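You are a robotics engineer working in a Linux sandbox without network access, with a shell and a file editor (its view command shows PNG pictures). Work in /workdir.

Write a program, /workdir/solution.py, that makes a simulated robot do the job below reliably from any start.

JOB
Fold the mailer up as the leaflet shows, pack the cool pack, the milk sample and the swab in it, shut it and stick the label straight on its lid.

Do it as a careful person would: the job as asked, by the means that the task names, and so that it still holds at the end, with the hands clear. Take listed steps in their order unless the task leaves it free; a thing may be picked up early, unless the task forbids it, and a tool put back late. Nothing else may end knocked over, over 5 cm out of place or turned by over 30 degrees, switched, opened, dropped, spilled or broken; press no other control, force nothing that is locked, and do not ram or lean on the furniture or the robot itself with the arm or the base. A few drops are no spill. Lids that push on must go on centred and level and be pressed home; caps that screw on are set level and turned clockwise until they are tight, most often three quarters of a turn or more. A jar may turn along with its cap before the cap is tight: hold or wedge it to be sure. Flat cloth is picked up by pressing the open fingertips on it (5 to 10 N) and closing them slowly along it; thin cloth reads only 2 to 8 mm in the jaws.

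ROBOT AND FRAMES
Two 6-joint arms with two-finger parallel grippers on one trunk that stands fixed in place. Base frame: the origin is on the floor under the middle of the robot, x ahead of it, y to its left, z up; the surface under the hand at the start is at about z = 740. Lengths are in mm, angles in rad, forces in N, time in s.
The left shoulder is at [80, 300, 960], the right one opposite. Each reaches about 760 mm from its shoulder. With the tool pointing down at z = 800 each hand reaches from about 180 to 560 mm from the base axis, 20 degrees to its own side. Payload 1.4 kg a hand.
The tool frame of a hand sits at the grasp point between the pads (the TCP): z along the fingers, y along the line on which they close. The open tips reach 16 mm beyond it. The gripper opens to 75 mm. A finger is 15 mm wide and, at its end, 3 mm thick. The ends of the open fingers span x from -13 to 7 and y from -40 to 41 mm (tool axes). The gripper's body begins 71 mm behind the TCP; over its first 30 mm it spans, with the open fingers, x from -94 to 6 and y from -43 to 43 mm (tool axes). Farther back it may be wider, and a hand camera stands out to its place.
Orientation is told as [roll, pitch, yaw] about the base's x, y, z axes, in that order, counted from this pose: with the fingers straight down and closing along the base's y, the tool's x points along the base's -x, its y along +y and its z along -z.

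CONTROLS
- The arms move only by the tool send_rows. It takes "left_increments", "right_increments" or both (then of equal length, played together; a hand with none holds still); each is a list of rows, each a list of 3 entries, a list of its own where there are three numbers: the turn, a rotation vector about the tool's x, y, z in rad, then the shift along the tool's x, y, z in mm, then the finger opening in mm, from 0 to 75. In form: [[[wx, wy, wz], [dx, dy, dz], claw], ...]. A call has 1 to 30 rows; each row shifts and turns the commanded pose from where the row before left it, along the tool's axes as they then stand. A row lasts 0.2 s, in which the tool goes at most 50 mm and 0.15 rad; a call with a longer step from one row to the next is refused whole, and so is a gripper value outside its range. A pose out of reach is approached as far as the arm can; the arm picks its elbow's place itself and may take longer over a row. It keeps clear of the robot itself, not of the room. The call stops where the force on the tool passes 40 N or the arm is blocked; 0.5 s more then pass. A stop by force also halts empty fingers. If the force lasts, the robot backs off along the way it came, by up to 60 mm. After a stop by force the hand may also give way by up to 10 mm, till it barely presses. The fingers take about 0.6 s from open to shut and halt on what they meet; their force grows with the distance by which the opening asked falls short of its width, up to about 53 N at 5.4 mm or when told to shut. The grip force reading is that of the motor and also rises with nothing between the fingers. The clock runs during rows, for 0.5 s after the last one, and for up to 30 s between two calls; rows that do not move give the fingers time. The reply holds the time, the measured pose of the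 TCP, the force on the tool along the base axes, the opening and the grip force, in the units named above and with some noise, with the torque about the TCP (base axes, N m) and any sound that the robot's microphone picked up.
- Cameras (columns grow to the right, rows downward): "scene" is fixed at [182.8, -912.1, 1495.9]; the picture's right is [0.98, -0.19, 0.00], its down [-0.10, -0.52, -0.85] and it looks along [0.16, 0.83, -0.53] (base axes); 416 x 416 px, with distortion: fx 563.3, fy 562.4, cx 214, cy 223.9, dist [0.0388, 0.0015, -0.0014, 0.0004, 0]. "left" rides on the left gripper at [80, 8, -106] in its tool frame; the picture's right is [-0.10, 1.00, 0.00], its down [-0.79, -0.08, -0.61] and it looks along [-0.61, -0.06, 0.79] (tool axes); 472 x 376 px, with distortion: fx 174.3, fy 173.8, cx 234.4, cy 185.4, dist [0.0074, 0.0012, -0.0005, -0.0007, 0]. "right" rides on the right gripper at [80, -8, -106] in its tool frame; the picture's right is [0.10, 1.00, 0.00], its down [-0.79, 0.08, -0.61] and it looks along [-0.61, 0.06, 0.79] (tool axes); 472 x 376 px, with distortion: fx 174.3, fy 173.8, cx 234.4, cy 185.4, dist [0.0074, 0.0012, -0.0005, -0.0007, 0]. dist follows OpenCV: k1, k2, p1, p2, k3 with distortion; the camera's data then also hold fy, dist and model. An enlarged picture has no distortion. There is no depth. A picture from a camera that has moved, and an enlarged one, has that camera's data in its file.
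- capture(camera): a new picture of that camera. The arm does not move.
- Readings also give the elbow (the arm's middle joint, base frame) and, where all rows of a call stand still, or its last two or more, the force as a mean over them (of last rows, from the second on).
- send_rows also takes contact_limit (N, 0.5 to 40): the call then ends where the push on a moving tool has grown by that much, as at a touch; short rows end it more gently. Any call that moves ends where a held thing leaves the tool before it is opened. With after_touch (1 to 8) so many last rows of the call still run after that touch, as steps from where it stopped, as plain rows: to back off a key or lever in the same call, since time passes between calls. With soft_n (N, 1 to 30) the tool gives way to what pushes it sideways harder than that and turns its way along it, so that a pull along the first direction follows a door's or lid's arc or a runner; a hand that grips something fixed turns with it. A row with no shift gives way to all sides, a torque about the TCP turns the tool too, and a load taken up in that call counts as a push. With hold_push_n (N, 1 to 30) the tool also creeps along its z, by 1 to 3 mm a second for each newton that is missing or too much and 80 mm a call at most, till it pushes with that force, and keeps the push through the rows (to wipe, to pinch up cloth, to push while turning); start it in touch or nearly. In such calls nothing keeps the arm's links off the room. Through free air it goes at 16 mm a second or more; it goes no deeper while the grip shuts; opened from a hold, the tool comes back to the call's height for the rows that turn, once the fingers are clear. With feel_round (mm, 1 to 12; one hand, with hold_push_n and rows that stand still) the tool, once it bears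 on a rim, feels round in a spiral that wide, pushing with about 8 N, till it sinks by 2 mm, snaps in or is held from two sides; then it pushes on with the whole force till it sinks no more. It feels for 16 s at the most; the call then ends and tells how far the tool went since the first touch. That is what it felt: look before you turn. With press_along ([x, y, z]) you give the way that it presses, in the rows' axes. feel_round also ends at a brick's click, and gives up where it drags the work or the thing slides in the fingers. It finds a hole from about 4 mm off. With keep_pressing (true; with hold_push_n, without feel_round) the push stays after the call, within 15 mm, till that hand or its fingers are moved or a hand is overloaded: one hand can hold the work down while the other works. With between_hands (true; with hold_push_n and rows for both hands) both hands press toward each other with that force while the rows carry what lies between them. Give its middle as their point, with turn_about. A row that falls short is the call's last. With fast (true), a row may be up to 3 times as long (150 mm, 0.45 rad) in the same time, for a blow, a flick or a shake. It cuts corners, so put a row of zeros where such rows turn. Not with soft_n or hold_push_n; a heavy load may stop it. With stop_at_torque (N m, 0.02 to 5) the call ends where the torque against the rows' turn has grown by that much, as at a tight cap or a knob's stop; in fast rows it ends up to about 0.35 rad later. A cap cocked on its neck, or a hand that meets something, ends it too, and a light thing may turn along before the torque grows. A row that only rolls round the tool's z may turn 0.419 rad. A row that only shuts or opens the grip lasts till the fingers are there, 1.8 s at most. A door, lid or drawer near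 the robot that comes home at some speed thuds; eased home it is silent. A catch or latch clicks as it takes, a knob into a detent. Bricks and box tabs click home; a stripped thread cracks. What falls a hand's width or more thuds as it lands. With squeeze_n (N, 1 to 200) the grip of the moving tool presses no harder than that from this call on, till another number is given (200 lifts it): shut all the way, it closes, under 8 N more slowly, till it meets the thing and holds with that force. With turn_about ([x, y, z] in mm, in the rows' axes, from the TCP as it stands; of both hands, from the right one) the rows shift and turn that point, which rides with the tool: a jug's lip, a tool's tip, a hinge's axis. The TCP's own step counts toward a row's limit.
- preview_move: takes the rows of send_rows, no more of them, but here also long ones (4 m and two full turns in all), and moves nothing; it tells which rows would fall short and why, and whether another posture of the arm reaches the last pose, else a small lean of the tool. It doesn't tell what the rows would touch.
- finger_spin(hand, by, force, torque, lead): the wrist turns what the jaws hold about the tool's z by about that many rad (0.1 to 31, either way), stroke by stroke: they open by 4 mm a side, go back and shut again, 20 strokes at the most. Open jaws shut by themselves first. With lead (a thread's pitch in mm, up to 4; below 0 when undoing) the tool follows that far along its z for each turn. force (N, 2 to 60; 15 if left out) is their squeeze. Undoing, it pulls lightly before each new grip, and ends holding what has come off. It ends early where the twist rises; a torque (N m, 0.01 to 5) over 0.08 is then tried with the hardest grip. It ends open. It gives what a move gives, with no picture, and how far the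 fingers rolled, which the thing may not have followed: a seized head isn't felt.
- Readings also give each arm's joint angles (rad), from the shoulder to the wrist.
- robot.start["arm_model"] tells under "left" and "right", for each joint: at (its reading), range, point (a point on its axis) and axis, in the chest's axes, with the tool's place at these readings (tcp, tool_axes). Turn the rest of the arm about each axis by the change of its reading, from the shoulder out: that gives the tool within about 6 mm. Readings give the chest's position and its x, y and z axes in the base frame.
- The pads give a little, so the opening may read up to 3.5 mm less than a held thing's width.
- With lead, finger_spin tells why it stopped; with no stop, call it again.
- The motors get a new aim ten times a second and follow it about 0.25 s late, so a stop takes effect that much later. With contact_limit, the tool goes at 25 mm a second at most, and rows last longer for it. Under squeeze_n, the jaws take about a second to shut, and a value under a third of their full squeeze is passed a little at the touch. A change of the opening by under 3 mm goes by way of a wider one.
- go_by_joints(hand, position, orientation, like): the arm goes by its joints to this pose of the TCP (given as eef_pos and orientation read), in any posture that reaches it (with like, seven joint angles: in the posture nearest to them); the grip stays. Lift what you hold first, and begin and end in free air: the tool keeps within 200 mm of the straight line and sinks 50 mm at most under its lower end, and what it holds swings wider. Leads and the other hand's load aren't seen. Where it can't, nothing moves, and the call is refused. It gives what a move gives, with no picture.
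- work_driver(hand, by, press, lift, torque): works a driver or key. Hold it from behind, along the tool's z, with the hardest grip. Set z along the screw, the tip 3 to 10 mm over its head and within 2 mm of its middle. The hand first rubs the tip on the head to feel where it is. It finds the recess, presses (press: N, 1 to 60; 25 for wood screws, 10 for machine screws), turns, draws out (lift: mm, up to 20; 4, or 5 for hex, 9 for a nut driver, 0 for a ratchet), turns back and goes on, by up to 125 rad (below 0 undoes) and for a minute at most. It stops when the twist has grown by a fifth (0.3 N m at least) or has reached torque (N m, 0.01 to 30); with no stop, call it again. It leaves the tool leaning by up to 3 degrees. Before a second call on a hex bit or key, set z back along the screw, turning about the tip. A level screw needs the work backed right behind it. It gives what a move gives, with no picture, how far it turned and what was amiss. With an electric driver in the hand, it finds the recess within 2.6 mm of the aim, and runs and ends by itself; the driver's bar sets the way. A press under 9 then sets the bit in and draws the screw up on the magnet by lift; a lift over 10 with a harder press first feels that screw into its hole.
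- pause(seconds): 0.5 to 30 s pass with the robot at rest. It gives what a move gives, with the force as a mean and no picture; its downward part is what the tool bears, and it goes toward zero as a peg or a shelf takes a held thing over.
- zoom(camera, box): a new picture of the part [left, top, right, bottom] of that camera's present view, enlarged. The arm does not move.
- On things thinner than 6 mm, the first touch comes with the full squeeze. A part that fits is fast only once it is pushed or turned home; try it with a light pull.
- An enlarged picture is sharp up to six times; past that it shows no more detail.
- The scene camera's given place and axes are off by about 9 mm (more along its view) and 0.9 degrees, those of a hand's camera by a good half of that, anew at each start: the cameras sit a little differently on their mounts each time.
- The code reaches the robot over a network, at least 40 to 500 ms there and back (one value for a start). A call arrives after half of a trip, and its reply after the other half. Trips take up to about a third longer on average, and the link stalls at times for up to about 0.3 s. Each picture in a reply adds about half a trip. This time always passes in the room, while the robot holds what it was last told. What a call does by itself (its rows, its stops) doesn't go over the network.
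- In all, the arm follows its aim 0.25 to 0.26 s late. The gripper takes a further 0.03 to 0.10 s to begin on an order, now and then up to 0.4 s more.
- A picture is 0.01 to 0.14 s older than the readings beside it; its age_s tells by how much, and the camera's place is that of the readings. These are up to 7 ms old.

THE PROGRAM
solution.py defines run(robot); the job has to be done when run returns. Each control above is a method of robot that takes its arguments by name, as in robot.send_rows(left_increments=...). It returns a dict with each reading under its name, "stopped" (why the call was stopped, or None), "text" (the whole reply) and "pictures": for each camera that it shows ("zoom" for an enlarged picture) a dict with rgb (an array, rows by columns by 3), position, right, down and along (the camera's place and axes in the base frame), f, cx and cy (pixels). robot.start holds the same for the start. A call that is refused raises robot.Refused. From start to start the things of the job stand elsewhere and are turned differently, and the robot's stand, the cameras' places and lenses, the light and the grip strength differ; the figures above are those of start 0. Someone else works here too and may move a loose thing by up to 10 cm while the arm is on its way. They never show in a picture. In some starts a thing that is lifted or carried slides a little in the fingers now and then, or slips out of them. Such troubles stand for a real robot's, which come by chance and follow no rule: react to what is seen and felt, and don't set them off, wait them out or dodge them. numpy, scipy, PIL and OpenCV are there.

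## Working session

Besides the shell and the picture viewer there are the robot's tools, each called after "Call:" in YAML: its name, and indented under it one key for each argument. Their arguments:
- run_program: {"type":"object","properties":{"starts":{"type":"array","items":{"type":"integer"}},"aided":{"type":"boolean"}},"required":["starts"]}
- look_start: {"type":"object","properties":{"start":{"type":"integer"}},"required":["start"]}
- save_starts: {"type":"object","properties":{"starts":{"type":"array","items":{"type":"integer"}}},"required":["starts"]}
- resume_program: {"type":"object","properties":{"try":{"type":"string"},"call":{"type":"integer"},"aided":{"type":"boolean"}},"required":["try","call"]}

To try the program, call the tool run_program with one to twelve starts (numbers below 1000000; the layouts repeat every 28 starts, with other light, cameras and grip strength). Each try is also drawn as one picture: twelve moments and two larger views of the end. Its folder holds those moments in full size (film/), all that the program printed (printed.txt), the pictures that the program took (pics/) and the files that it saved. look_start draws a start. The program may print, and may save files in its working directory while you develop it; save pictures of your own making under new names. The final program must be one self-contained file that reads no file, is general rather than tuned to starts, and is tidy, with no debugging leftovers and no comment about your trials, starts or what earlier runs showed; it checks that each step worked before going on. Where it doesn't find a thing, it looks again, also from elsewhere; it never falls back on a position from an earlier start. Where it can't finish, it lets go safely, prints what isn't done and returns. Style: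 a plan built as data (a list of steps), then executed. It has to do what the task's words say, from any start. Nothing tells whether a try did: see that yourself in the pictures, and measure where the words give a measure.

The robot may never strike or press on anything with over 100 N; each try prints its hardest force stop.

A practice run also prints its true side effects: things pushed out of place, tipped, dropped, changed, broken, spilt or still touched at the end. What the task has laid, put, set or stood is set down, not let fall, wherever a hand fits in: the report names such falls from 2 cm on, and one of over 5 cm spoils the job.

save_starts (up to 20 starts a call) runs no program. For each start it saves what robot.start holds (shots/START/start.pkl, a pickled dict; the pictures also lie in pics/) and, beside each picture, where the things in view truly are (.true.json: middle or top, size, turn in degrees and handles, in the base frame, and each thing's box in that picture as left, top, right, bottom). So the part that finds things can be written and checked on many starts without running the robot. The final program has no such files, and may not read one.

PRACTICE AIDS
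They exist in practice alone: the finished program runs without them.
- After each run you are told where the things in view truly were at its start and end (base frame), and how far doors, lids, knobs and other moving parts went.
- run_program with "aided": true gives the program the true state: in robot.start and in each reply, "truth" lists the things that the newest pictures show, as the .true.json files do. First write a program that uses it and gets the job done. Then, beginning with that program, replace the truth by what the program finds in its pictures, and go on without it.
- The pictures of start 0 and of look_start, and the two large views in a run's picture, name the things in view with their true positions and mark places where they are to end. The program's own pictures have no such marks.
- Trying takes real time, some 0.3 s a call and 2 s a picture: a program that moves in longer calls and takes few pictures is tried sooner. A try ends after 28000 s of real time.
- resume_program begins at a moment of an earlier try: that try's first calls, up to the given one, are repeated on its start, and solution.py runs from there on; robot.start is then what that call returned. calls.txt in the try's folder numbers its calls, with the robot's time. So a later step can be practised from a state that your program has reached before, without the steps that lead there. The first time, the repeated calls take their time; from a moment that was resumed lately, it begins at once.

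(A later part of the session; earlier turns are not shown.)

```bash
cd /workdir; ls; ls tmp | head -50; cmp solution.py tmp/sol_C.py && echo same; ls -d */109* 2>/dev/null; ls tries 2>/dev/null | tail -15
```

```text
dev
pics
runs
shots
solution.py
src
src_old
start0
tmp
a.py
b.py
beam.pkl
beam.py
blank.png
bound.pkl
br.sh
build.py
c.py
cal.pkl
chk.py
cover.py
d.py
d4.py
dryA.txt
e.py
ed.py
ends108.png
fv.py
k.py
keys.py
lay.py
layouts.pkl
lk.png
lk.py
log.txt
m.png
m1.png
m2.png
mont.py
o1
o2
pr.py
prof
q.py
r1.txt
r2.txt
r3.txt
ready.py
ready.txt
ready1.txt
rec.pkl
s242.py
s242b.py
sol_A.py
sol_B.py
sol_C.py
src_087
sv.py
t1.py
same
runs/109_start252
runs/109_start254
runs/109_start256
runs/109_start259
runs/109_start264
runs/109_start265
runs/109_start269
runs/109_start270
runs/109_start271
runs/109_start274
runs/109_start275
runs/109_start278
```

```bash
cd /workdir; ls runs/109_start271 runs/109_start271/film; cat runs/109_start271/printed.txt; tail -60 runs/109_start271/calls.txt | cut -c1-220
```

```text
runs/109_start271:
calls.txt
film
film.png
pics
printed.txt
solution.py

runs/109_start271/film:
00_0s.png
01_42s.png
02_89s.png
03_149s.png
04_224s.png
05_354s.png
06_500s.png
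07_729s.png
08_860s.png
09_1070s.png
10_1251s.png
11_1492s.png
Trying to lift the left back ear: a move ended early (stopped in row 4 (right hand): the force on the tool passed its limit at 40 N (the readings are from after the stop); the commanded pose is now the measured one).
Trying to stick the label on the lid: a move ended early (stopped in row 13 (right hand): the force on the tool passed its limit at 40 N (the readings are from after the stop); the commanded pose is now the measured one).
Trying to stick the label on the lid: the label isn't to be seen.
Trying to stick the label on the lid: the label isn't to be seen.
Trying to stick the label on the lid: the label isn't to be seen.
Not done: stick the label on the lid; make sure that the label lies straight.
700 1408.8 s send_rows
701 1409.2 s capture
702 1409.9 s preview_move
703 1412.6 s send_rows
704 1413.0 s capture
705 1413.6 s preview_move
706 1417.8 s send_rows
707 1418.1 s capture
708 1419.6 s preview_move
709 1421.9 s send_rows
710 1422.3 s zoom
711 1422.9 s preview_move
712 1424.0 s send_rows
713 1424.5 s preview_move
714 1426.5 s send_rows
715 1426.9 s zoom
716 1427.5 s zoom
717 1428.6 s preview_move
718 1431.1 s send_rows
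719 1431.5 s zoom
720 1432.3 s preview_move
721 1436.8 s send_rows
722 1437.1 s capture
723 1437.9 s preview_move
724 1440.3 s send_rows
725 1440.7 s capture
726 1441.3 s preview_move
727 1445.5 s send_rows
728 1445.8 s capture
729 1447.4 s preview_move
730 1450.2 s send_rows
731 1450.6 s zoom
732 1451.6 s preview_move
733 1454.5 s send_rows
734 1454.8 s capture
735 1455.5 s preview_move
736 1458.0 s send_rows
737 1458.4 s capture
738 1459.0 s preview_move
739 1463.5 s send_rows
740 1463.9 s capture
741 1465.5 s preview_move
742 1468.6 s send_rows
743 1469.0 s zoom
744 1469.8 s preview_move
745 1473.1 s send_rows
746 1473.5 s capture
747 1474.2 s preview_move
748 1476.9 s send_rows
749 1477.3 s capture
750 1478.0 s preview_move
751 1482.1 s send_rows
752 1482.5 s capture
753 1484.1 s preview_move
754 1486.4 s send_rows
755 1486.8 s zoom
756 1487.5 s preview_move
757 1489.1 s send_rows
758 1489.6 s preview_move
759 1491.9 s send_rows
```

```bash
cd /workdir; cat src/h_job.py
```

```text
# ---------------------------------------------------------------- the steps

TUCK_FOLDED = 51
SCOOP = [(210, 6, 30), (201, 27, 34), (189, 49, 38), (171, 68, 42), (146, 81, 45), (122, 84, 45), (98, 84, 45)]


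class Job(Hands):
    """The steps of the job.  Each goes on from what is seen, and raises Trouble unless it has worked."""

    def check(self, flap, least):
        self.look()
        if self.box.angles[flap] < least:
            raise Trouble(f"the {title(flap)} stands at only {self.box.angles[flap]:.0f} degrees")

    def rise(self, flap, u, v):
        """How high over the table a point of a flap is."""
        return apply(self.box.frame(flap), (u, v, 0))[2]

    def check_raised(self, flap, u, v):
        self.look()
        if self.rise(flap, u, v) < 12:
            raise Trouble(f"the {title(flap)} still lies on the table")

    def lift_front(self):
        if self.rise("front", -120, 0) < 12:
            self.press(self.left, vec(25, 5, 2.5), stance(-25, 10, 30), 16)
            self.expect("front", 18, 0, 45)
            self.prise(self.right, -U, vec(-59, -50, 0), 61, lambda lean: stance(90, -lean, -3))
            self.check_raised("front", -120, 0)

    def fold_front(self):
        def leaning(angle):
            return stance(90, np.interp(angle, [20, 50, 110, 140], [-8, -11, -11, -5]),
                          -np.clip((angle - 70) / 2.5, 0, 25))

        self.press(self.left, vec(38, 38, 2.5), stance(-50, 8, 26), 18)
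        self.go(self.left, [At(push=-18 * UP - 4 * U)])
        self.crease(self.right, "front", (-106, -55), leaning, 151, 14,
                    grip_at=lambda angle: np.interp(angle, [35, 85], [72, 26]))
        for s in SIDES:
            self.expect(("front ear", s), -20, -50, 10)
        self.expect("front", 90, 10, 110, [{("front ear", s): ears for s in SIDES} for ears in (-28, -14, 0)])
        self.lift_off(self.right, 45)
        self.lift_off(self.left)
        self.check("front", 72)

    def fold_front_ear(self, s):
        arm, holder, ear = self.arm[s], self.arm[-s], ("front ear", s)
        self.press(holder, vec(30, -70 * s, 2.5), stance(20 * s, 0, -25 * s), 10)
        self.crease(arm, ear, (-97, 128 * s), lambda a: stance(s * np.interp(a, [0, 140], [55, -45]), 0, 12 * s), 154)
        self.lift_off(arm, 50)
        self.lift_off(holder)
        self.expect("front", self.box.angles["front"], 50, 110)
        self.check(ear, 79)

    def right_front(self):
        """Stands the front wall upright, which folding its ears has bent back."""
        if self.box.angles["front"] < 85:
            self.press(self.left, vec(38, 38, 2.5), stance(-50, 8, 26), 12)
            self.crease(self.right, "front", (-106, -55), lambda a: stance(90, -11, -10), 97, 0, 0.5)
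            self.expect("front", 88, 60, 110)
            self.lift_off(self.right, 45)
            self.lift_off(self.left)
            self.check("front", 83)

    def lift_back_ear(self, s):
        ear = ("back ear", s)
        if self.rise(ear, 85, 143.5 * s) < 12:
            self.press(self.arm[-s], vec(80, -15 * s, 2.5), stance(0, -10, -12 * s), 15)
            self.expect(ear, 22, 0, 45)
            self.prise(self.arm[s], V * s, vec(85, 87.6 * s, 0), 56, lambda lean: stance(0, 0, lean * s))
            self.check_raised(ear, 85, 143.5 * s)

    def fold_back_ear(self, s):
        arm, holder, ear = self.arm[s], self.arm[-s], ("back ear", s)
        self.press(holder, vec(80, -15 * s, 2.5), stance(0, -10, -12 * s), 15)
        self.crease(arm, ear, (85, 130.5 * s), lambda a: stance(0, -5, s * np.clip(a / 4, 3, 25)), 150, 13)
        self.lift_off(arm, 45)
        self.lift_off(holder)
        self.check(ear, 76)

    def expect_strip(self, s, likely, others):
        """Notes the shape that a side's strip is likely to have, and those it may have instead."""
        self.box.angles.update(zip(strip(s), likely))
        self.unsure.update({name: [] for name in strip(s)})
        self.unsure["outer", s] = [dict(zip(strip(s), shape)) for shape in [likely] + others]

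    def lift_side(self, s):
        flap = ("inner", s)
        if self.rise(flap, 0, 219.5 * s) < 12:
            self.press(self.arm[-s], vec(0, -20 * s, 2.5), stance(0, 0, -10 * s), 16)
            self.expect_strip(s, (0, 4, 18), STRIP_LIFTED)
            self.prise(self.arm[s], V * s, vec(0, 154.5 * s, 0), 65, lambda lean: stance(0, 0, lean * s))
            self.check_raised(flap, 0, 219.5 * s)

    def swing_back(self, s, end, leans):
        """Turns the back wall up by one of its ears, gripped firmly; the other hand hands it over."""
        arm, partner, ear, start = self.arm[s], self.arm[-s], ("back ear", s), self.box.angles["back"]

        def at(angle, lean):
            F = self.box.bent({ear: 90, "back": angle}).frame(ear)
            return At(apply(F, (95, 124 * s, CARD / 2)), stance(0, lean + start - angle + 3 * s))

        def room(lean):
            first, last = (self.box.place @ pose(*at(angle, lean)[:2]) for angle in (start, end))
            return min(12, *(arm.slack(arm.posture(tip), 36).min() for tip in (first @ pose(-32 * UP), last)))

        lean = max(leans, key=room)
        self.pinch(arm, *at(start, lean)[:2], 32, 36)
        if partner.engaged:
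            self.shift_held(BOX_POSES)
            self.release(partner)
        self.go(arm, [at(a, lean) for a in spaced(start, end, 4)[1:]] + [At(push=-2 * UP)], 8)
        self.box.angles.update({ear: 90, "back": end})

    def shift_held(self, needs):
        """While both hands hold the mailer, takes it to where these poses can be reached."""
        goal = self.work_place(needs)
        if goal is not self.box.place:
            grips = {arm: self.aimed(arm) for arm in self.arm.values()}
            self.rig.move({arm: [At(M[:3, 3], M[:3, :3]), At()] for arm, M in grips.items()}, goal, 6)
            self.box.place = goal

    def raise_back(self):
        """Leaves the left hand holding the back wall up by its ear."""
        lying = self.box.angles["back"] < 25
        self.make_ready(BACK_POSES if lying else BACK_POSES[-1:] + ROLL_POSES[-1])
        if lying:
            self.swing_back(-1, 45, range(0, 31, 5))
        self.swing_back(1, 87, [0])
        self.hold_back(87, 75, 12)
        self.expect("back", 87, 30, 100)

    def hold_back(self, back, ear, force):
        """Moves the left hand, which grips the back wall's ear, and presses the mailer down by it."""
        flap, box = ("back ear", 1), self.box.bent({"back": back, ("back ear", 1): ear})
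        M = box.frame(flap) @ inverse(self.box.frame(flap)) @ self.aimed(self.left)
        self.go(self.left, [At(M[:3, 3], M[:3, :3], push=-force * (UP + V / 6)), At()], 8)
        self.box = box

    def at_strip(self, s, out, z, tilt, grip=0, across=0, down=0):
        """A waypoint for the inner fingertip's leading corner, with the hand tilted outward."""
        R = about(U, -s * tilt) @ stance(0, np.interp(out, [105, 180], [-32, -5]))
        corner, push = R @ (6, -s * grip / 2, 0) * (0, 1, 1), -s * V * across - UP * down
        return At(vec(-8, out * s, z) - corner + push * (0.4, 0.4, 0.1), R, grip, push)

    def stand_strip(self, s):
        """Scoops a side's strip up, stands its wall upright and begins to bend the rest over it.

        The fingertip never slides down over a crease, in which it might catch; and it pushes
        so high up the wall that the strip's end stays clear of the gripper's body.
        """
        arm, at, angles = self.arm[s], partial(self.at_strip, s), self.box.angles
        lying = angles["outer", s] < 35 and angles["top", s] < 28
        self.reach(arm, *at(232, 18, 25)[:2])
        self.expect_strip(s, STRIP_LOCKED, STRIP_LIFTED + STRIP_SPRUNG)
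        if lying:
            self.go(arm, [at(230, 5, 25)] + [at(*key, 0, 0.8) for key in SCOOP] + [At()] * 10, 6)
            self.go(arm, [at(150, 80, 45), at(185, 55, 45)], 12)
        upright = at(94, 50, 45, 16, 1.8)
        self.go(arm, [at(180, 20, 45), at(146, 21, 45), at(128, 38, 45, 0, 0.7), at(110, 48, 45, 16, 1.2),
                      upright, At()], 7)
        self.box.place = self.box.place @ pose(V * np.clip(self.where(arm)[1, 3] - upright.p[1], -8, 8))
        self.go(arm, [at(93, 68, 45, 16, 1.5), at(90, 77, 45, 16, 2)], 8)
        self.go(arm, [at(84, 76, 45, 16, 2.5, 0.5), at(81, 70, 45, 17, 1.7, 2.5), at(81, 67, 45, 24, 1.1, 3)], 3)

    def roll_strip(self, s):
        """Rolls the strip down inside the wall.

        The weaker crease would take all the bending, so the inner finger goes down right
        beside the wall's top, while the outer one keeps the wall upright.
        """
        arm, at = self.arm[s], partial(self.at_strip, s)
        self.go(arm, [at(80, 59, 42, 24, 0.6, 6), at(79, 51, 32, 18, 0.4, 8)], 3)
        self.rig.wait(4)
        with suppress(Trouble):
            self.go(arm, [at(70, 38, 14, 26, 0.4, 6), at(72, 24, 0, 24, 0, 6), at(76, 13, -3, 21, 0, 5), At(),
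                          at(79, 11, -5, 16, 0, 5), at(82, 8, -5, 9, 0, 5), At(), At()], 10)

    def lock_strip(self, s, clicks):
        """Wipes down the double wall while pinching it, till its tabs click; then presses them home."""
        arm = self.arm[s]
        if self.rig.clicks < clicks:
            self.go(arm, [At(grip=5.5), At(), At()])
        astride = self.rig.width(arm) > 6.4
        for lean, tightest, force in [(5, 9, 6), (8, 7, 10), (3, 5, 14), (5, 5, 10)]:
            if astride and self.rig.clicks < clicks:
                self.go(arm, [At(grip=21, push=NONE), At(vec(-8, 86.5 * s, 26), stance(0, -32, -lean * s))], 8)
                self.go(arm, [At(vec(-8, 87 * s, 23), push=-force * UP), At(vec(-8, 87 * s, 12), grip=tightest),
                              At(), At(), At(vec(-8, 87 * s, 7), grip=15), At()], 1.2)
        self.go(arm, [At(grip=22, push=NONE), At(vec(-8, 87 * s, 16), stance(0, -32)), At(vec(-8, 86 * s, 76))], 12)
        if self.rig.clicks >= clicks - 1:
            self.go(arm, [At(grip=3), At(), At(vec(-8, 84 * s, 67))], 5)
            self.go(arm, [At(vec(-8, 83.5 * s, 62), push=-17 * UP), At(), At()], 5)

    def roll_side(self, s, clicks):
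        """One go at a side; tells whether it has locked.

        If the back wall leans inward the strip catches on the lid; if outward, on the ear.
        """
        try:
            self.stand_strip(s)
            if s < 0:
                self.hold_back(89, 75, 0)
            self.roll_strip(s)
            self.lock_strip(s, clicks)
        except Trouble as trouble:
            print(f"Rolling the {SIDES[s]} side: {trouble}.")
            self.release(self.arm[s], 20, 50)
        self.lift_off(self.arm[s], 35)
        if s < 0 and self.rig.clicks <= clicks - 2:
            self.hold_back(87, 75, 12)
        self.expect_strip(s, STRIP_LOCKED if self.rig.clicks > clicks - 2 else (60, 50, 62), STRIP_SPRUNG)
        self.look()
        return self.locked(s, clicks)

    def locked(self, s, clicks):
        return self.rig.clicks >= clicks and self.box.angles["outer", s] > 78

    def close_side(self, s):
        """Rolls a side wall over its ears, while the other hand holds the mailer."""
        holder, clicks = self.arm[-s], self.clicks_due.setdefault(s, self.rig.clicks + 2)
        if not self.locked(s, clicks):
            try:
                if s < 0:
                    self.raise_back()
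                    self.look()
                else:
                    self.make_ready(ROLL_POSES[1][:2])
                    self.pinch(holder, vec(-61, -35, 38), stance(90, -6, -40))
                    self.go(holder, [At(push=-6 * UP + V - U)])
                any(self.roll_side(s, clicks) for _ in range(ROUNDS))
                if s < 0:
                    self.hold_back(86, 100, 0)
                self.release(holder)
            finally:
                self.expect("back", self.box.angles["back"], 0, 100)
            self.check(("outer", s), 78)
        if self.rig.clicks < clicks - 1:
            raise Trouble("its tabs haven't clicked")
        self.box.angles.update(zip(strip(s), STRIP_LOCKED))

    def pack(self, name):
        """Puts an item in; one that lies awkwardly is first set down nearer, for another grip."""
        for spares in (self.spare_places(name, self.box.points()), []):
            goal = self.box.place @ PACKED[name]
            self.carry(name, [goal] + spares)
            if norm((self.items[name] - goal)[:3, 3]) < 1:
                place, score = fit_marks(self.look(), ITEMS[name].marks[:1], self.items[name], (6, 3))
                place = inverse(self.box.place) @ place
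                if score > 0.2 and (abs(place[:2, 3]) < (40, 62)).all():
                    self.packed[name] = place
                    del self.items[name]
                    return
        raise Trouble(f"the {name} isn't in the box")

    def lid_stance(self, s):
        return stance(-90 * s, (90 - self.box.angles["back"] - self.box.angles["lid"]) * 1.4, 45 * s)

    def fold_wing(self, s):
        arm, holder = self.arm[s], self.arm[-s]
        self.expect("lid", self.box.angles["lid"], -25, 40)
        self.pinch(holder, apply(self.box.frame("lid"), (218, -47 * s, CARD / 2)), self.lid_stance(-s), 70, 40)
        self.crease(arm, ("wing", s), (190, 120 * s),
                    lambda a: stance(-90 * s, np.interp(a, [0, 160], [15, -20]), 45 * s), 142, run_up=24)
        self.release(arm, 0, 50)
        self.release(holder, 40, 80)
        self.check(("wing", s), 72)

    def back_up(self):
        """Sets the right fingertips behind the back wall, so that the box can't slide away.

        Returns their waypoint for each force that they have to take.
        """
        R = stance(0, 22, -58)
        p = self.touching(self.right, self.box, "back", (103, LID_LINE), R)
        self.reach(self.right, p + 20 * U, R)
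        self.go(self.right, [At(p)], 6)
        return lambda force: At(p - 0.4 * max(force, 0) * U, push=-max(force, 0) * U)

    def back_off(self):
        self.go(self.right, [At(self.aimed(self.right)[:3, 3] + 20 * U, push=NONE)], 8)
        self.right.engaged = False

    def fold_tuck(self):
        """Leaves the tuck flap half folded, so that it will spring against the front wall."""
        arm, rest = self.left, self.box.angles["tuck"]
        peak = 86 if abs(rest) < 16 else 100 if rest < TUCK_FOLDED else 66 - rest / 2
        grip = pose((260, 20, CARD / 2), self.box.frame("lid")[:3, :3].T @ self.lid_stance(1))
        backing = self.back_up()

        def at(angle, force):
            M = self.box.bent({"tuck": angle}).frame("tuck") @ grip
            return At(M[:3, 3] + 0.4 * force * U, M[:3, :3], 0, force * U), backing(force)

        self.pinch(arm, *at(rest, 0)[0][:2], 65, 40)
        self.expect("tuck", TUCK_FOLDED, 0, 90)
        self.both(arm, self.right, [at(a, (0.4 + a / 90) * (peak > rest)) for a in spaced(rest, peak, 6)]
                  + [(At(), At())] * 25 + [at(a, 0) for a in spaced(peak, TUCK_FOLDED, 6)], 20)
        self.release(arm, 24, 65)
        self.back_off()
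        self.expect("lid", self.box.angles["lid"], -25, 40)
        self.check("tuck", 38)

    def raise_lid(self):
        """Sweeps a lid that has sprung half open upright again, by the tuck flap's edge."""
        edges = [apply(self.box.bent({"lid": lid}).frame("tuck"), (294, LID_LINE, 0)) - 24 * UP
                 for lid in spaced(self.box.angles["lid"], -18, 6)]
        backing = self.back_up()
        self.reach(self.left, edges[0] - 22 * U, astride(0))
        self.expect_lid(5)
        self.both(self.left, self.right, [(At(p, push=U), backing(1)) for p in edges] + [(At(), At())] * 12
                  + [(At(edges[-1] - 70 * U, push=NONE), backing(0))], 8)
        self.lift_off(self.left, 40)
        self.back_off()
        self.look()

    def expect_lid(self, angle):
        self.expect("lid", angle, -20, 105, [{"tuck": tuck} for tuck in (-10, 20, 50, 80)])
        self.expect("tuck", 50, -45, 105)

    def tuck_in(self):
        """One finger steers the tuck flap in, without sliding on it; the other then presses the lid down.

        A push on the flap only bends it where the lid's own spring stands against it.  Bent too
        little it misses the box, and too much it jams on the wings; so the arms' lag is made up for.
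        """
        arm, relaxed, shut = self.left, self.box.bent({}), 180 - self.box.angles["back"]
        upright, rest, backing = shut - relaxed.angles["lid"], relaxed.angles["tuck"], self.back_up()

        def steer(rise, tuck):
            box, tilt = relaxed.bent({"lid": shut - rise, "tuck": tuck}), min(rise - 53, -5)
            p = apply(box.frame("tuck"), (274, LID_LINE, 0))
            push = chain_push(box, relaxed, p)
            return At(p + about(V, tilt) @ U * 24 + push * (0.4, 0.4, 0.1), astride(tilt), 48, push), backing(push[0])

        def press(rise, tilt, across, down):
            p = apply(relaxed.bent({"lid": shut - rise}).frame("lid"), (198, LID_LINE, 0))
            return At(p - about(V, tilt) @ U * 24, astride(tilt), 48, across * U - down * UP), backing(across)

        keys = [(upright, rest), (upright - 14, rest + 5), (66, rest + 13), (55, rest + 26), (49, 90),
                (44, 102), (31, 102), (22, 99)]
        path = [steer(*key) for a, b in zip(keys, keys[1:]) for key in np.linspace(a, b, 5)[1:]]
        path += [press(*key) for key in ((17, -20, 3, 3), (12, -9, 1, 3), (7, -1, 0, 3), (3, 4, 0, 4),
                                         (0, 6, 0, 6), (-2, 6, 0, 8))]
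        start = steer(*keys[0])[0]
        self.reach(arm, start.p - 25 * relaxed.frame("tuck")[:3, 2], start.R, start.grip)
        self.expect_lid(55)
        self.both(arm, self.right, path[:12], 6)
        shift = U * np.clip((self.lag(self.right) - self.lag(arm)) @ U - 2, -10, 3)
        self.both(arm, self.right, [(at._replace(p=at.p + shift), behind) for at, behind in path[12:]], 6)
        self.rig.wait(5)
        self.back_off()

    def shut_lid(self):
        edge = apply(self.box.frame("tuck"), (294, 0, 0))
        if edge[2] < 55 and edge[0] > -66:
            self.press(self.left, apply(self.box.frame("lid"), (215, LID_LINE, 0)), astride(0), 3)
            self.expect_lid(55)
            self.go(self.left, [At(vec(-30, LID_LINE, 60), push=-8 * UP)] + [At()] * 25, 5)
        else:
            if self.box.angles["lid"] > 20:
                self.raise_lid()
            if not 38 < self.box.angles["tuck"] < 66:
                self.fold_tuck()
            self.tuck_in()
        self.lift_off(self.left, 110)
        self.check("lid", 172 - self.box.angles["back"])

    def label_stance(self):
        """The pinch on the label's free end, with the camera on the side that leaves the arm more room."""
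        def room(R):
            return min(self.right.slack(self.right.posture(self.label @ pose(p, R)), 36).min()
                       for p in (vec(-29, 0, 2) - 35 * R[:, 2], vec(15, 0, 90)))

        usual, other = (about(V, -40) @ stance(yaw) for yaw in (90, -90))
        return usual if room(usual) > min(room(other), 2) else other

    def stick_label(self):
        arm, rig, start, end = self.right, self.rig, vec(-29, 0, 2), vec(-35, -13, 63)
        self.label = self.inspect(arm, "label", self.label)
        R, slope = self.label_stance(), vec(1 - cos(55), 0, sin(55))
        self.make_ready(poses((-1, end + 17 * slope, R, 10), (-1, end + 77 * slope + 22 * UP, R, 0),
                              (-1, end + vec(-55, 0, 30), R, 10), (1, (-33, -13, 61), stance(-90, 0, 25), 0)))
        self.travel(arm, self.label @ pose(start - 35 * R[:, 2], R), 36)
        arm.engaged = True
        rig.move({arm: [At(start), At(), At(vec(-25, 0, 15), grip=14), At(grip=0), At(), At(), At()]}, self.label, 5)
        rig.move({arm: [At(vec(-32, 0, 0) + far * slope) for far in spaced(20, 110, 10)]}, self.label, 5)
        arm.load = lattice((0, -30, 0), (80, 30, 0), 10).reshape(-1, 3) @ about(V, 65).T @ R
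        path = [At(end + far * slope) for far in spaced(77, 17, 6)] + [At(push=-UP)]
        self.reach(arm, path[0].p + 22 * UP, R)
        self.go(arm, path, 5)
        arm.load = NO_POINTS
        self.press(self.left, vec(10, -13, 62), stance(-90, 12, 35), 8)
        p = self.aimed(arm)[:3, 3]
        self.go(arm, [At(grip=10), At(), At(), At(p - 12 * U - 3 * UP), At(p - 30 * U - 3 * UP),
                      At(p - 60 * U + 20 * UP)], 4)
        arm.engaged = False
        self.lift_off(self.left)
        self.press(self.left, vec(-33, -13, 61), stance(-90, 0, 25), 8)
        self.lift_off(self.left)
        if self.label_print()[0] < 0.04:
            raise Trouble("the label isn't on the lid")

    def label_print(self):
        return np.mean([find_print(view, self.box.place @ pose((0, -13, 63))) for view in self.look()], axis=0)

    def check_label(self):
        if abs(askew := self.label_print()[1]) > 8:
            raise Trouble(f"the label is {abs(askew):.0f} degrees askew")

    def stand_back(self):
        self.let_go()
        for arm in self.arm.values():
            with suppress(Trouble):
                self.park(arm)

    def perform(self, step):
        """Does a step, and after a mishap looks again and does it anew.  Tells whether it worked."""
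        for attempt in range(TRIES):
            try:
                if attempt and self.leaflet is not None:
                    self.let_go()
                    self.look(far=32)
                if step.needs:
                    self.make_ready(step.needs)
                step.action(self, *step.arguments)
                return True
            except Trouble as trouble:
                print(f"Trying to {step.words}: {trouble}.")
        return False
```

```bash
cd /workdir; cat src/d_rig.py src/i_plan.py
```

```text
# ---------------------------------------------------------------- moving

# A waypoint of the fingertips; what is left out stays as it was.
At = namedtuple("At", "p R grip push", defaults=(None,) * 4)
# One row of a move: the pose asked for, the fingertips' aim, the opening and the push.
Order = namedtuple("Order", "sent aim grip push")

HAND_GAP, LINK_GAP, THING_GAP = 18, 22, 14


def row_between(A, B, grip):
    change = inverse(A) @ B
    return [rotvec_of(change[:3, :3]).tolist(), change[:3, 3].tolist(), float(grip)]


def rows_needed(A, B, shift, turn):
    return max(norm(B[:3, 3] - A[:3, 3]) / shift, norm(rotvec_of(A[:3, :3].T @ B[:3, :3])) / turn)


def camera_place(picture):
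    axes = np.array([picture["right"], picture["down"], picture["along"]]).T
    return pose(picture["position"], Rotation.from_matrix(axes).as_matrix())


class Rig:
    """Moves the fingertips along waypoints, and finds free routes between them."""

    def __init__(self, robot):
        self.robot, self.reading, self.clicks = robot, robot.start, 0
        self.left, self.right = Arm("left"), Arm("right")
        self.arm = {1: self.left, -1: self.right}
        self.lens = robot.start["pictures"]
        for arm in self.arm.values():
            arm.mount = inverse(self.read(arm)) @ camera_place(self.lens[arm.name])
            self.take_stock(arm)

    def call(self, name, **arguments):
        try:
            reply = getattr(self.robot, name)(**arguments)
        except self.robot.Refused as refusal:
            raise Trouble(f"{name} was refused: {refusal}")
        if "left_eef_pos" in reply:
            self.reading = reply
        self.clicks += str(reply.get("heard", "")).count("click")
        return reply

    def picture(self, camera, box=None):
        if box is None:
            return self.call("capture", camera=camera)["pictures"][camera]
        return self.call("zoom", camera=camera, box=[int(side) for side in box])["pictures"]["zoom"]

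    def read(self, arm):
        turn = Rotation.from_euler("xyz", self.reading[arm.name + "_orientation"])
        return pose(self.reading[arm.name + "_eef_pos"], turn.as_matrix() @ FINGERS_DOWN)

    def tip(self, arm):
        return arm.tip_at(arm.joints(self.read(arm)))

    def felt(self, arm):
        return arm.felt(self.read(arm))

    def width(self, arm):
        return self.reading[arm.name + "_gripper_width"]

    def take_stock(self, arm):
        arm.sent, arm.aim, arm.push = self.read(arm), self.tip(arm), NONE

    def joint_angles(self, arm):
        return np.delete(self.reading[arm.name + "_joint angles"], 2)

    def rein_in(self, arm):
        """After a stop it isn't known exactly what an arm was last told; this tells it anew.

        An elbow that has snapped through is stretched and bent the right way again.
        """
        self.take_stock(arm)
        with suppress(Trouble):
            if (q := self.joint_angles(arm))[2] < FOREARM_BEND + 0.1:
                points = arm.chain(q)[1]
                out = unit(points[3] - points[1]) @ arm.sent[:3, :3]
                self.call("send_rows", **{arm.name + "_increments": [[[0, 0, 0], list(4 * out), arm.grip]] * 6})
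                q = self.joint_angles(arm) + (0, -0.35, 0.6, -0.25, 0, 0)
                arm.sent, arm.aim = arm.chain(q)[0], arm.tip_at(q)
            turn = Rotation.from_matrix(arm.sent[:3, :3] @ FINGERS_DOWN.T)
            self.call("go_by_joints", hand=arm.name, position=list(arm.sent[:3, 3]),
                      orientation=list(turn.as_euler("xyz")), like=list(np.insert(q, 2, 0)))
            arm.astray = False

    def wait(self, seconds):
        self.call("pause", seconds=seconds)

    def move(self, paths, frame=np.eye(4), step=30, **options):
        """Plays each arm's waypoints (given in frame) together, step mm in a row at most."""
        now, orders = {arm: (arm.aim, arm.grip, arm.push) for arm in paths}, []
        for i in range(max(map(len, paths.values()))):
            then, count = {}, 1
            for arm, (tip, grip, push) in now.items():
                at = paths[arm][min(i, len(paths[arm]) - 1)]
                then[arm] = (pose(tip[:3, 3] if at.p is None else apply(frame, at.p),
                                  tip[:3, :3] if at.R is None else frame[:3, :3] @ at.R),
                             grip if at.grip is None else at.grip,
                             push if at.push is None else frame[:3, :3] @ at.push)
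                count = max(count, rows_needed(tip, then[arm][0], step, 0.12), norm(then[arm][2] - push) / 3)
            for t in np.linspace(0, 1, int(np.ceil(count - 1e-6)) + 1)[1:]:
                orders.append({})
                for arm in paths:
                    (A, g0, f0), (B, g1, f1) = now[arm], then[arm]
                    state = blend(A, B, t), g0 + (g1 - g0) * t, f0 + (f1 - f0) * t
                    orders[-1][arm] = Order(arm.command(*state), *state)
            now = then
        self.play(orders, options)

    def play(self, orders, options):
        """Sends the orders as rows.  A stop makes both arms forget what they were told."""
        while orders:
            rows, played = {arm.name + "_increments": [] for arm in orders[0]}, []
            while orders and len(played) < 30:
                need = max(rows_needed(arm.sent, order.sent, 49, 0.145) for arm, order in orders[0].items())
                for arm, order in orders[0].items():
                    sent = blend(arm.sent, order.sent, 1 / max(np.ceil(need), 1))
                    rows[arm.name + "_increments"].append(row_between(arm.sent, sent, order.grip))
                    arm.sent, arm.aim, arm.grip, arm.push = order._replace(sent=sent)
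                played.append(orders[0] if need > 1 else orders.pop(0))
            reply = self.call("send_rows", **rows, **options)
            stopped = reply["stopped"] or ("out of reach" if "out of reach" in reply["text"] else "")
            if stopped:
                idle = {arm: Order(arm.sent, arm.aim, arm.grip, arm.push) for arm in self.arm.values()}
                for arm in self.arm.values():
                    arm.astray = True
                    if reply["stopped"] or f"{arm.name} hand out of reach" in reply["text"]:
                        self.take_stock(arm)
                if "left the tool" not in stopped:
                    raise Trouble(f"a move ended early ({stopped})")
                done = int(re.search(r"row (\d+)", reply["text"])[1])
                orders = [idle | order for order in played[min(done, len(played) - 1):] + orders]

    def beside(self, arm):
        partner = self.arm[-arm.side]
        return cKDTree(partner.outline(partner.aim, partner.grip)), partner.links(partner.aim)

    def crowded(self, arm, tip, grip):
        """Whether the other arm is near this pose."""
        other, links = self.beside(arm)
        return arm.gap(tip, grip, other) < 40 or arm.link_gap(tip, links) < 55

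    def allowed(self, arm, route):
        """Whether the robot itself would follow the route."""
        route = route[::-1][::len(route) // 30 + 1][::-1]
        with suppress(Trouble):
            sent = [arm.sent] + [arm.command(M, arm.grip, NONE) for M in route]
            rows = [row_between(A, B, arm.grip) for A, B in zip(sent, sent[1:])]
            return "fall short" not in self.call("preview_move", **{arm.name + "_increments": rows})["text"]
        return False

    def route(self, arm, goal, grip, things, gap=THING_GAP):
        """A short route that is nowhere tighter than it has to be at its own ends.

        It leaves and arrives in a straight line, and goes by the joints in between.
        """
        things, (other, links) = cKDTree(things), self.beside(arm)
        start, goal = (arm.tip_at(arm.joints(arm.command(end, grip, NONE))) for end in (arm.aim, goal))
        grip = max(grip, arm.grip)

        def room(tip):
            hand = apply(tip, arm.hand(grip))
            return vec(arm.gap(tip, grip, other) - HAND_GAP, arm.link_gap(tip, links) - LINK_GAP,
                       arm.gap(tip, grip, things) - gap, hand[:, 2].min() - TABLE - gap, off_beam(hand).min() - 20)

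        def sidings(end, count):
            """Straight ways from an end that lose no room, each with its last posture."""
            least, found = room(end).clip(None, 0) - 2.5, [([end], arm.posture(end))]
            toward = unit((vec(60, 300 * arm.side, 0) - end[:3, 3]) * (1, 1, 0))
            for way in (UP, -end[:3, 2], unit(UP + toward), unit(UP + V * arm.side), unit(UP - U),
                        unit(UP + U), V * arm.side)[:count]:
                line = [end]
                for far in (5, 11, 19, 32, 48, 66, 86, 108, 130, 150):
                    line = line + [pose(way * far) @ end]
                    if (room(line[-1]) < least).any():
                        break
                    if far in (32, 66, 108, 150) and arm.reaches(line[-1], 2, grip):
                        found.append((line, arm.posture(line[-1])))
            return [(line, q) for line, q in found if room(line[-1]).min() > -3] or found

        def distance(a, b):
            return norm((a - b) * (450, 450, 350, 230, 180, 130))

        def swing(a, b):
            return np.linspace(a, b, 2 + int(distance(a, b) / 20))[1:]

        def length(line):
            return norm(line[-1][:3, 3] - line[0][:3, 3])

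        def proposals(count, spreads):
            leaving, arriving, found = sidings(start, count), sidings(goal, count), {}
            for spread in spreads:
                (out, a), (back, b) = (ways[chance.integers(len(ways))] for ways in (leaving, arriving))
                via = a + (b - a) * chance.random(6) + chance.normal(0, spread, 6) if spread else (a + b) / 2
                via = np.clip(via, JOINT_LOW + 0.1, JOINT_HIGH - 0.1)
                found[round(length(out) + length(back) + distance(a, via) + distance(via, b), 3)] = out, a, via, b, back
            return [found[cost] for cost in sorted(found)]

        chance, wide = np.random.default_rng(0), np.repeat([0, 0.15, 0.3, 0.5], 200)
        for count, spreads, slack in ((0, [0], 3), (1, [0] * 80, 3), (7, wide, 3), (7, wide, 8)):
            refused = 0
            for out, a, via, b, back in proposals(count, spreads):
                postures = np.vstack([swing(a, via), swing(via, b)])
                least = np.minimum(room(out[-1]), room(back[-1])).clip(None, 0) - slack
                if (count > 1 or least.min() > -7) and all((room(arm.tip_at(q)) > least).all()
                                                           for q in chance.permutation(postures)):
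                    route = out[2::2] + [arm.tip_at(q) for q in postures[-3::-2][::-1]] + back[::-2]
                    if self.allowed(arm, route):
                        return route
                    if (refused := refused + 1) > 7:
                        break
        raise NoRoute(f"no free route for the {arm.name} hand")

    def travel(self, arm, goal, grip, things, gap=THING_GAP):
        """The joints' friction may end a fast move as a push would; the rest is then taken slowly."""
        for step in (44, 16):
            if arm.astray:
                self.rein_in(arm)
            route = self.route(arm, goal, grip, things, gap)
            try:
                return self.move({arm: [At(M[:3, 3], M[:3, :3], grip, NONE) for M in route]}, step=step)
            except Trouble:
                if step < 44:
                    raise
# ---------------------------------------------------------------- the plan

Step = namedtuple("Step", "words action arguments needs", defaults=[(), ()])
TRIES = 4
ROUNDS = 3
SIDES = {1: "left", -1: "right"}

FRONT_POSES = (together((-1, (-99, -50, 44), stance(90, -4, -3), 72), (1, (25, 5, 2), stance(-25, 10, 30), 0))
               + poses((-1, (-128, -50, 20), stance(90, 0, -3), 0)))
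UPRIGHT_POSES = poses((-1, (-85, -55, 47), stance(90, -11, -10), 0), (1, (38, 38, 16), stance(-50, 8, 26), 0))
FRONT_EAR_POSES = {s: poses((s, (-101, 111 * s, 40), stance(55 * s, 0, 12 * s), 0),
                            (-s, (30, -70 * s, 16), stance(20 * s, 0, -25 * s), 0)) for s in SIDES}
BACK_EAR_POSES = {s: poses((s, (85, 154 * s, 14), stance(0, -5, 4 * s), 0),
                           (-s, (80, -15 * s, 16), stance(0, -10, -12 * s), 0)) for s in SIDES}
STRIP_POSES = {s: poses((s, (0, 201 * s, 14), stance(0, 0, 8 * s), 56),
                        (-s, (0, -20 * s, 16), stance(0, 0, -10 * s), 0)) for s in SIDES}
BACK_POSES = poses((-1, (93, -88, 70), stance(0, -3), 36), (-1, (85, -88, 60), stance(0, -25), 0),
                   (1, (85, 88, 90), stance(0, 3), 36))
ROLL_POSES = {s: poses((s, (-8, 85 * s, 20), stance(0, -32), 34),
                       (s, (-8, 87 * s, 60), about(U, -45 * s) @ stance(0, -32), 18),
                       (s, (-8, 230 * s, 10), about(U, -25 * s) @ stance(0, -5), 0)) for s in SIDES}
LID_POSES = poses((-1, (87, LID_LINE, 45), stance(0, 22, -58), 0), (1, (93, LID_LINE, 225), astride(-5), 48),
                  (1, (-27, LID_LINE, 79), astride(-31), 48), (1, (68, 66, 248), stance(-90, 3, 45), 40),
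                  *[(s, (92, 120 * s, 131), stance(-90 * s, 15, 45 * s), 0) for s in SIDES])
BOX_POSES = poses((1, (23, 94, 37), stance(-10, -42, 9), 0)) + ROLL_POSES[-1] + ROLL_POSES[1] + LID_POSES

PLAN = [
    Step("measure the arms against the blank", Job.calibrate_arms),
    Step("find the things on the table", Job.survey_table),
    Step("lift the front wall off the table", Job.lift_front, (), FRONT_POSES),
    Step("fold the front wall up", Job.fold_front, (), FRONT_POSES),
    *[Step(f"fold the {SIDES[s]} front ear in", Job.fold_front_ear, (s,), FRONT_EAR_POSES[s]) for s in SIDES],
    Step("stand the front wall upright", Job.right_front, (), UPRIGHT_POSES),
    *[Step(f"{verb} the {SIDES[s]} back ear", action, (s,), BACK_EAR_POSES[s])
      for s in SIDES for verb, action in (("lift", Job.lift_back_ear), ("fold", Job.fold_back_ear))],
    *[Step(f"lift the {SIDES[s]} side off the table", Job.lift_side, (s,), STRIP_POSES[s]) for s in SIDES],
    Step("raise the back wall and roll the right side over its ears", Job.close_side, (-1,)),
    Step("roll the left side over its ears", Job.close_side, (1,)),
    *[Step(f"pack the {name}", Job.pack, (name,)) for name in ITEMS],
    *[Step(f"fold the lid's {SIDES[s]} wing", Job.fold_wing, (s,), LID_POSES) for s in SIDES],
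    Step("fold the tuck flap", Job.fold_tuck, (), LID_POSES),
    Step("shut the lid", Job.shut_lid, (), LID_POSES),
    Step("stick the label on the lid", Job.stick_label),
    Step("make sure that the label lies straight", Job.check_label),
]


def run(robot):
    job = Job(robot)
    for number, step in enumerate(PLAN):
        if not job.perform(step):
            print("Not done: " + "; ".join(step.words for step in PLAN[number:]) + ".")
            break
    job.stand_back()
```

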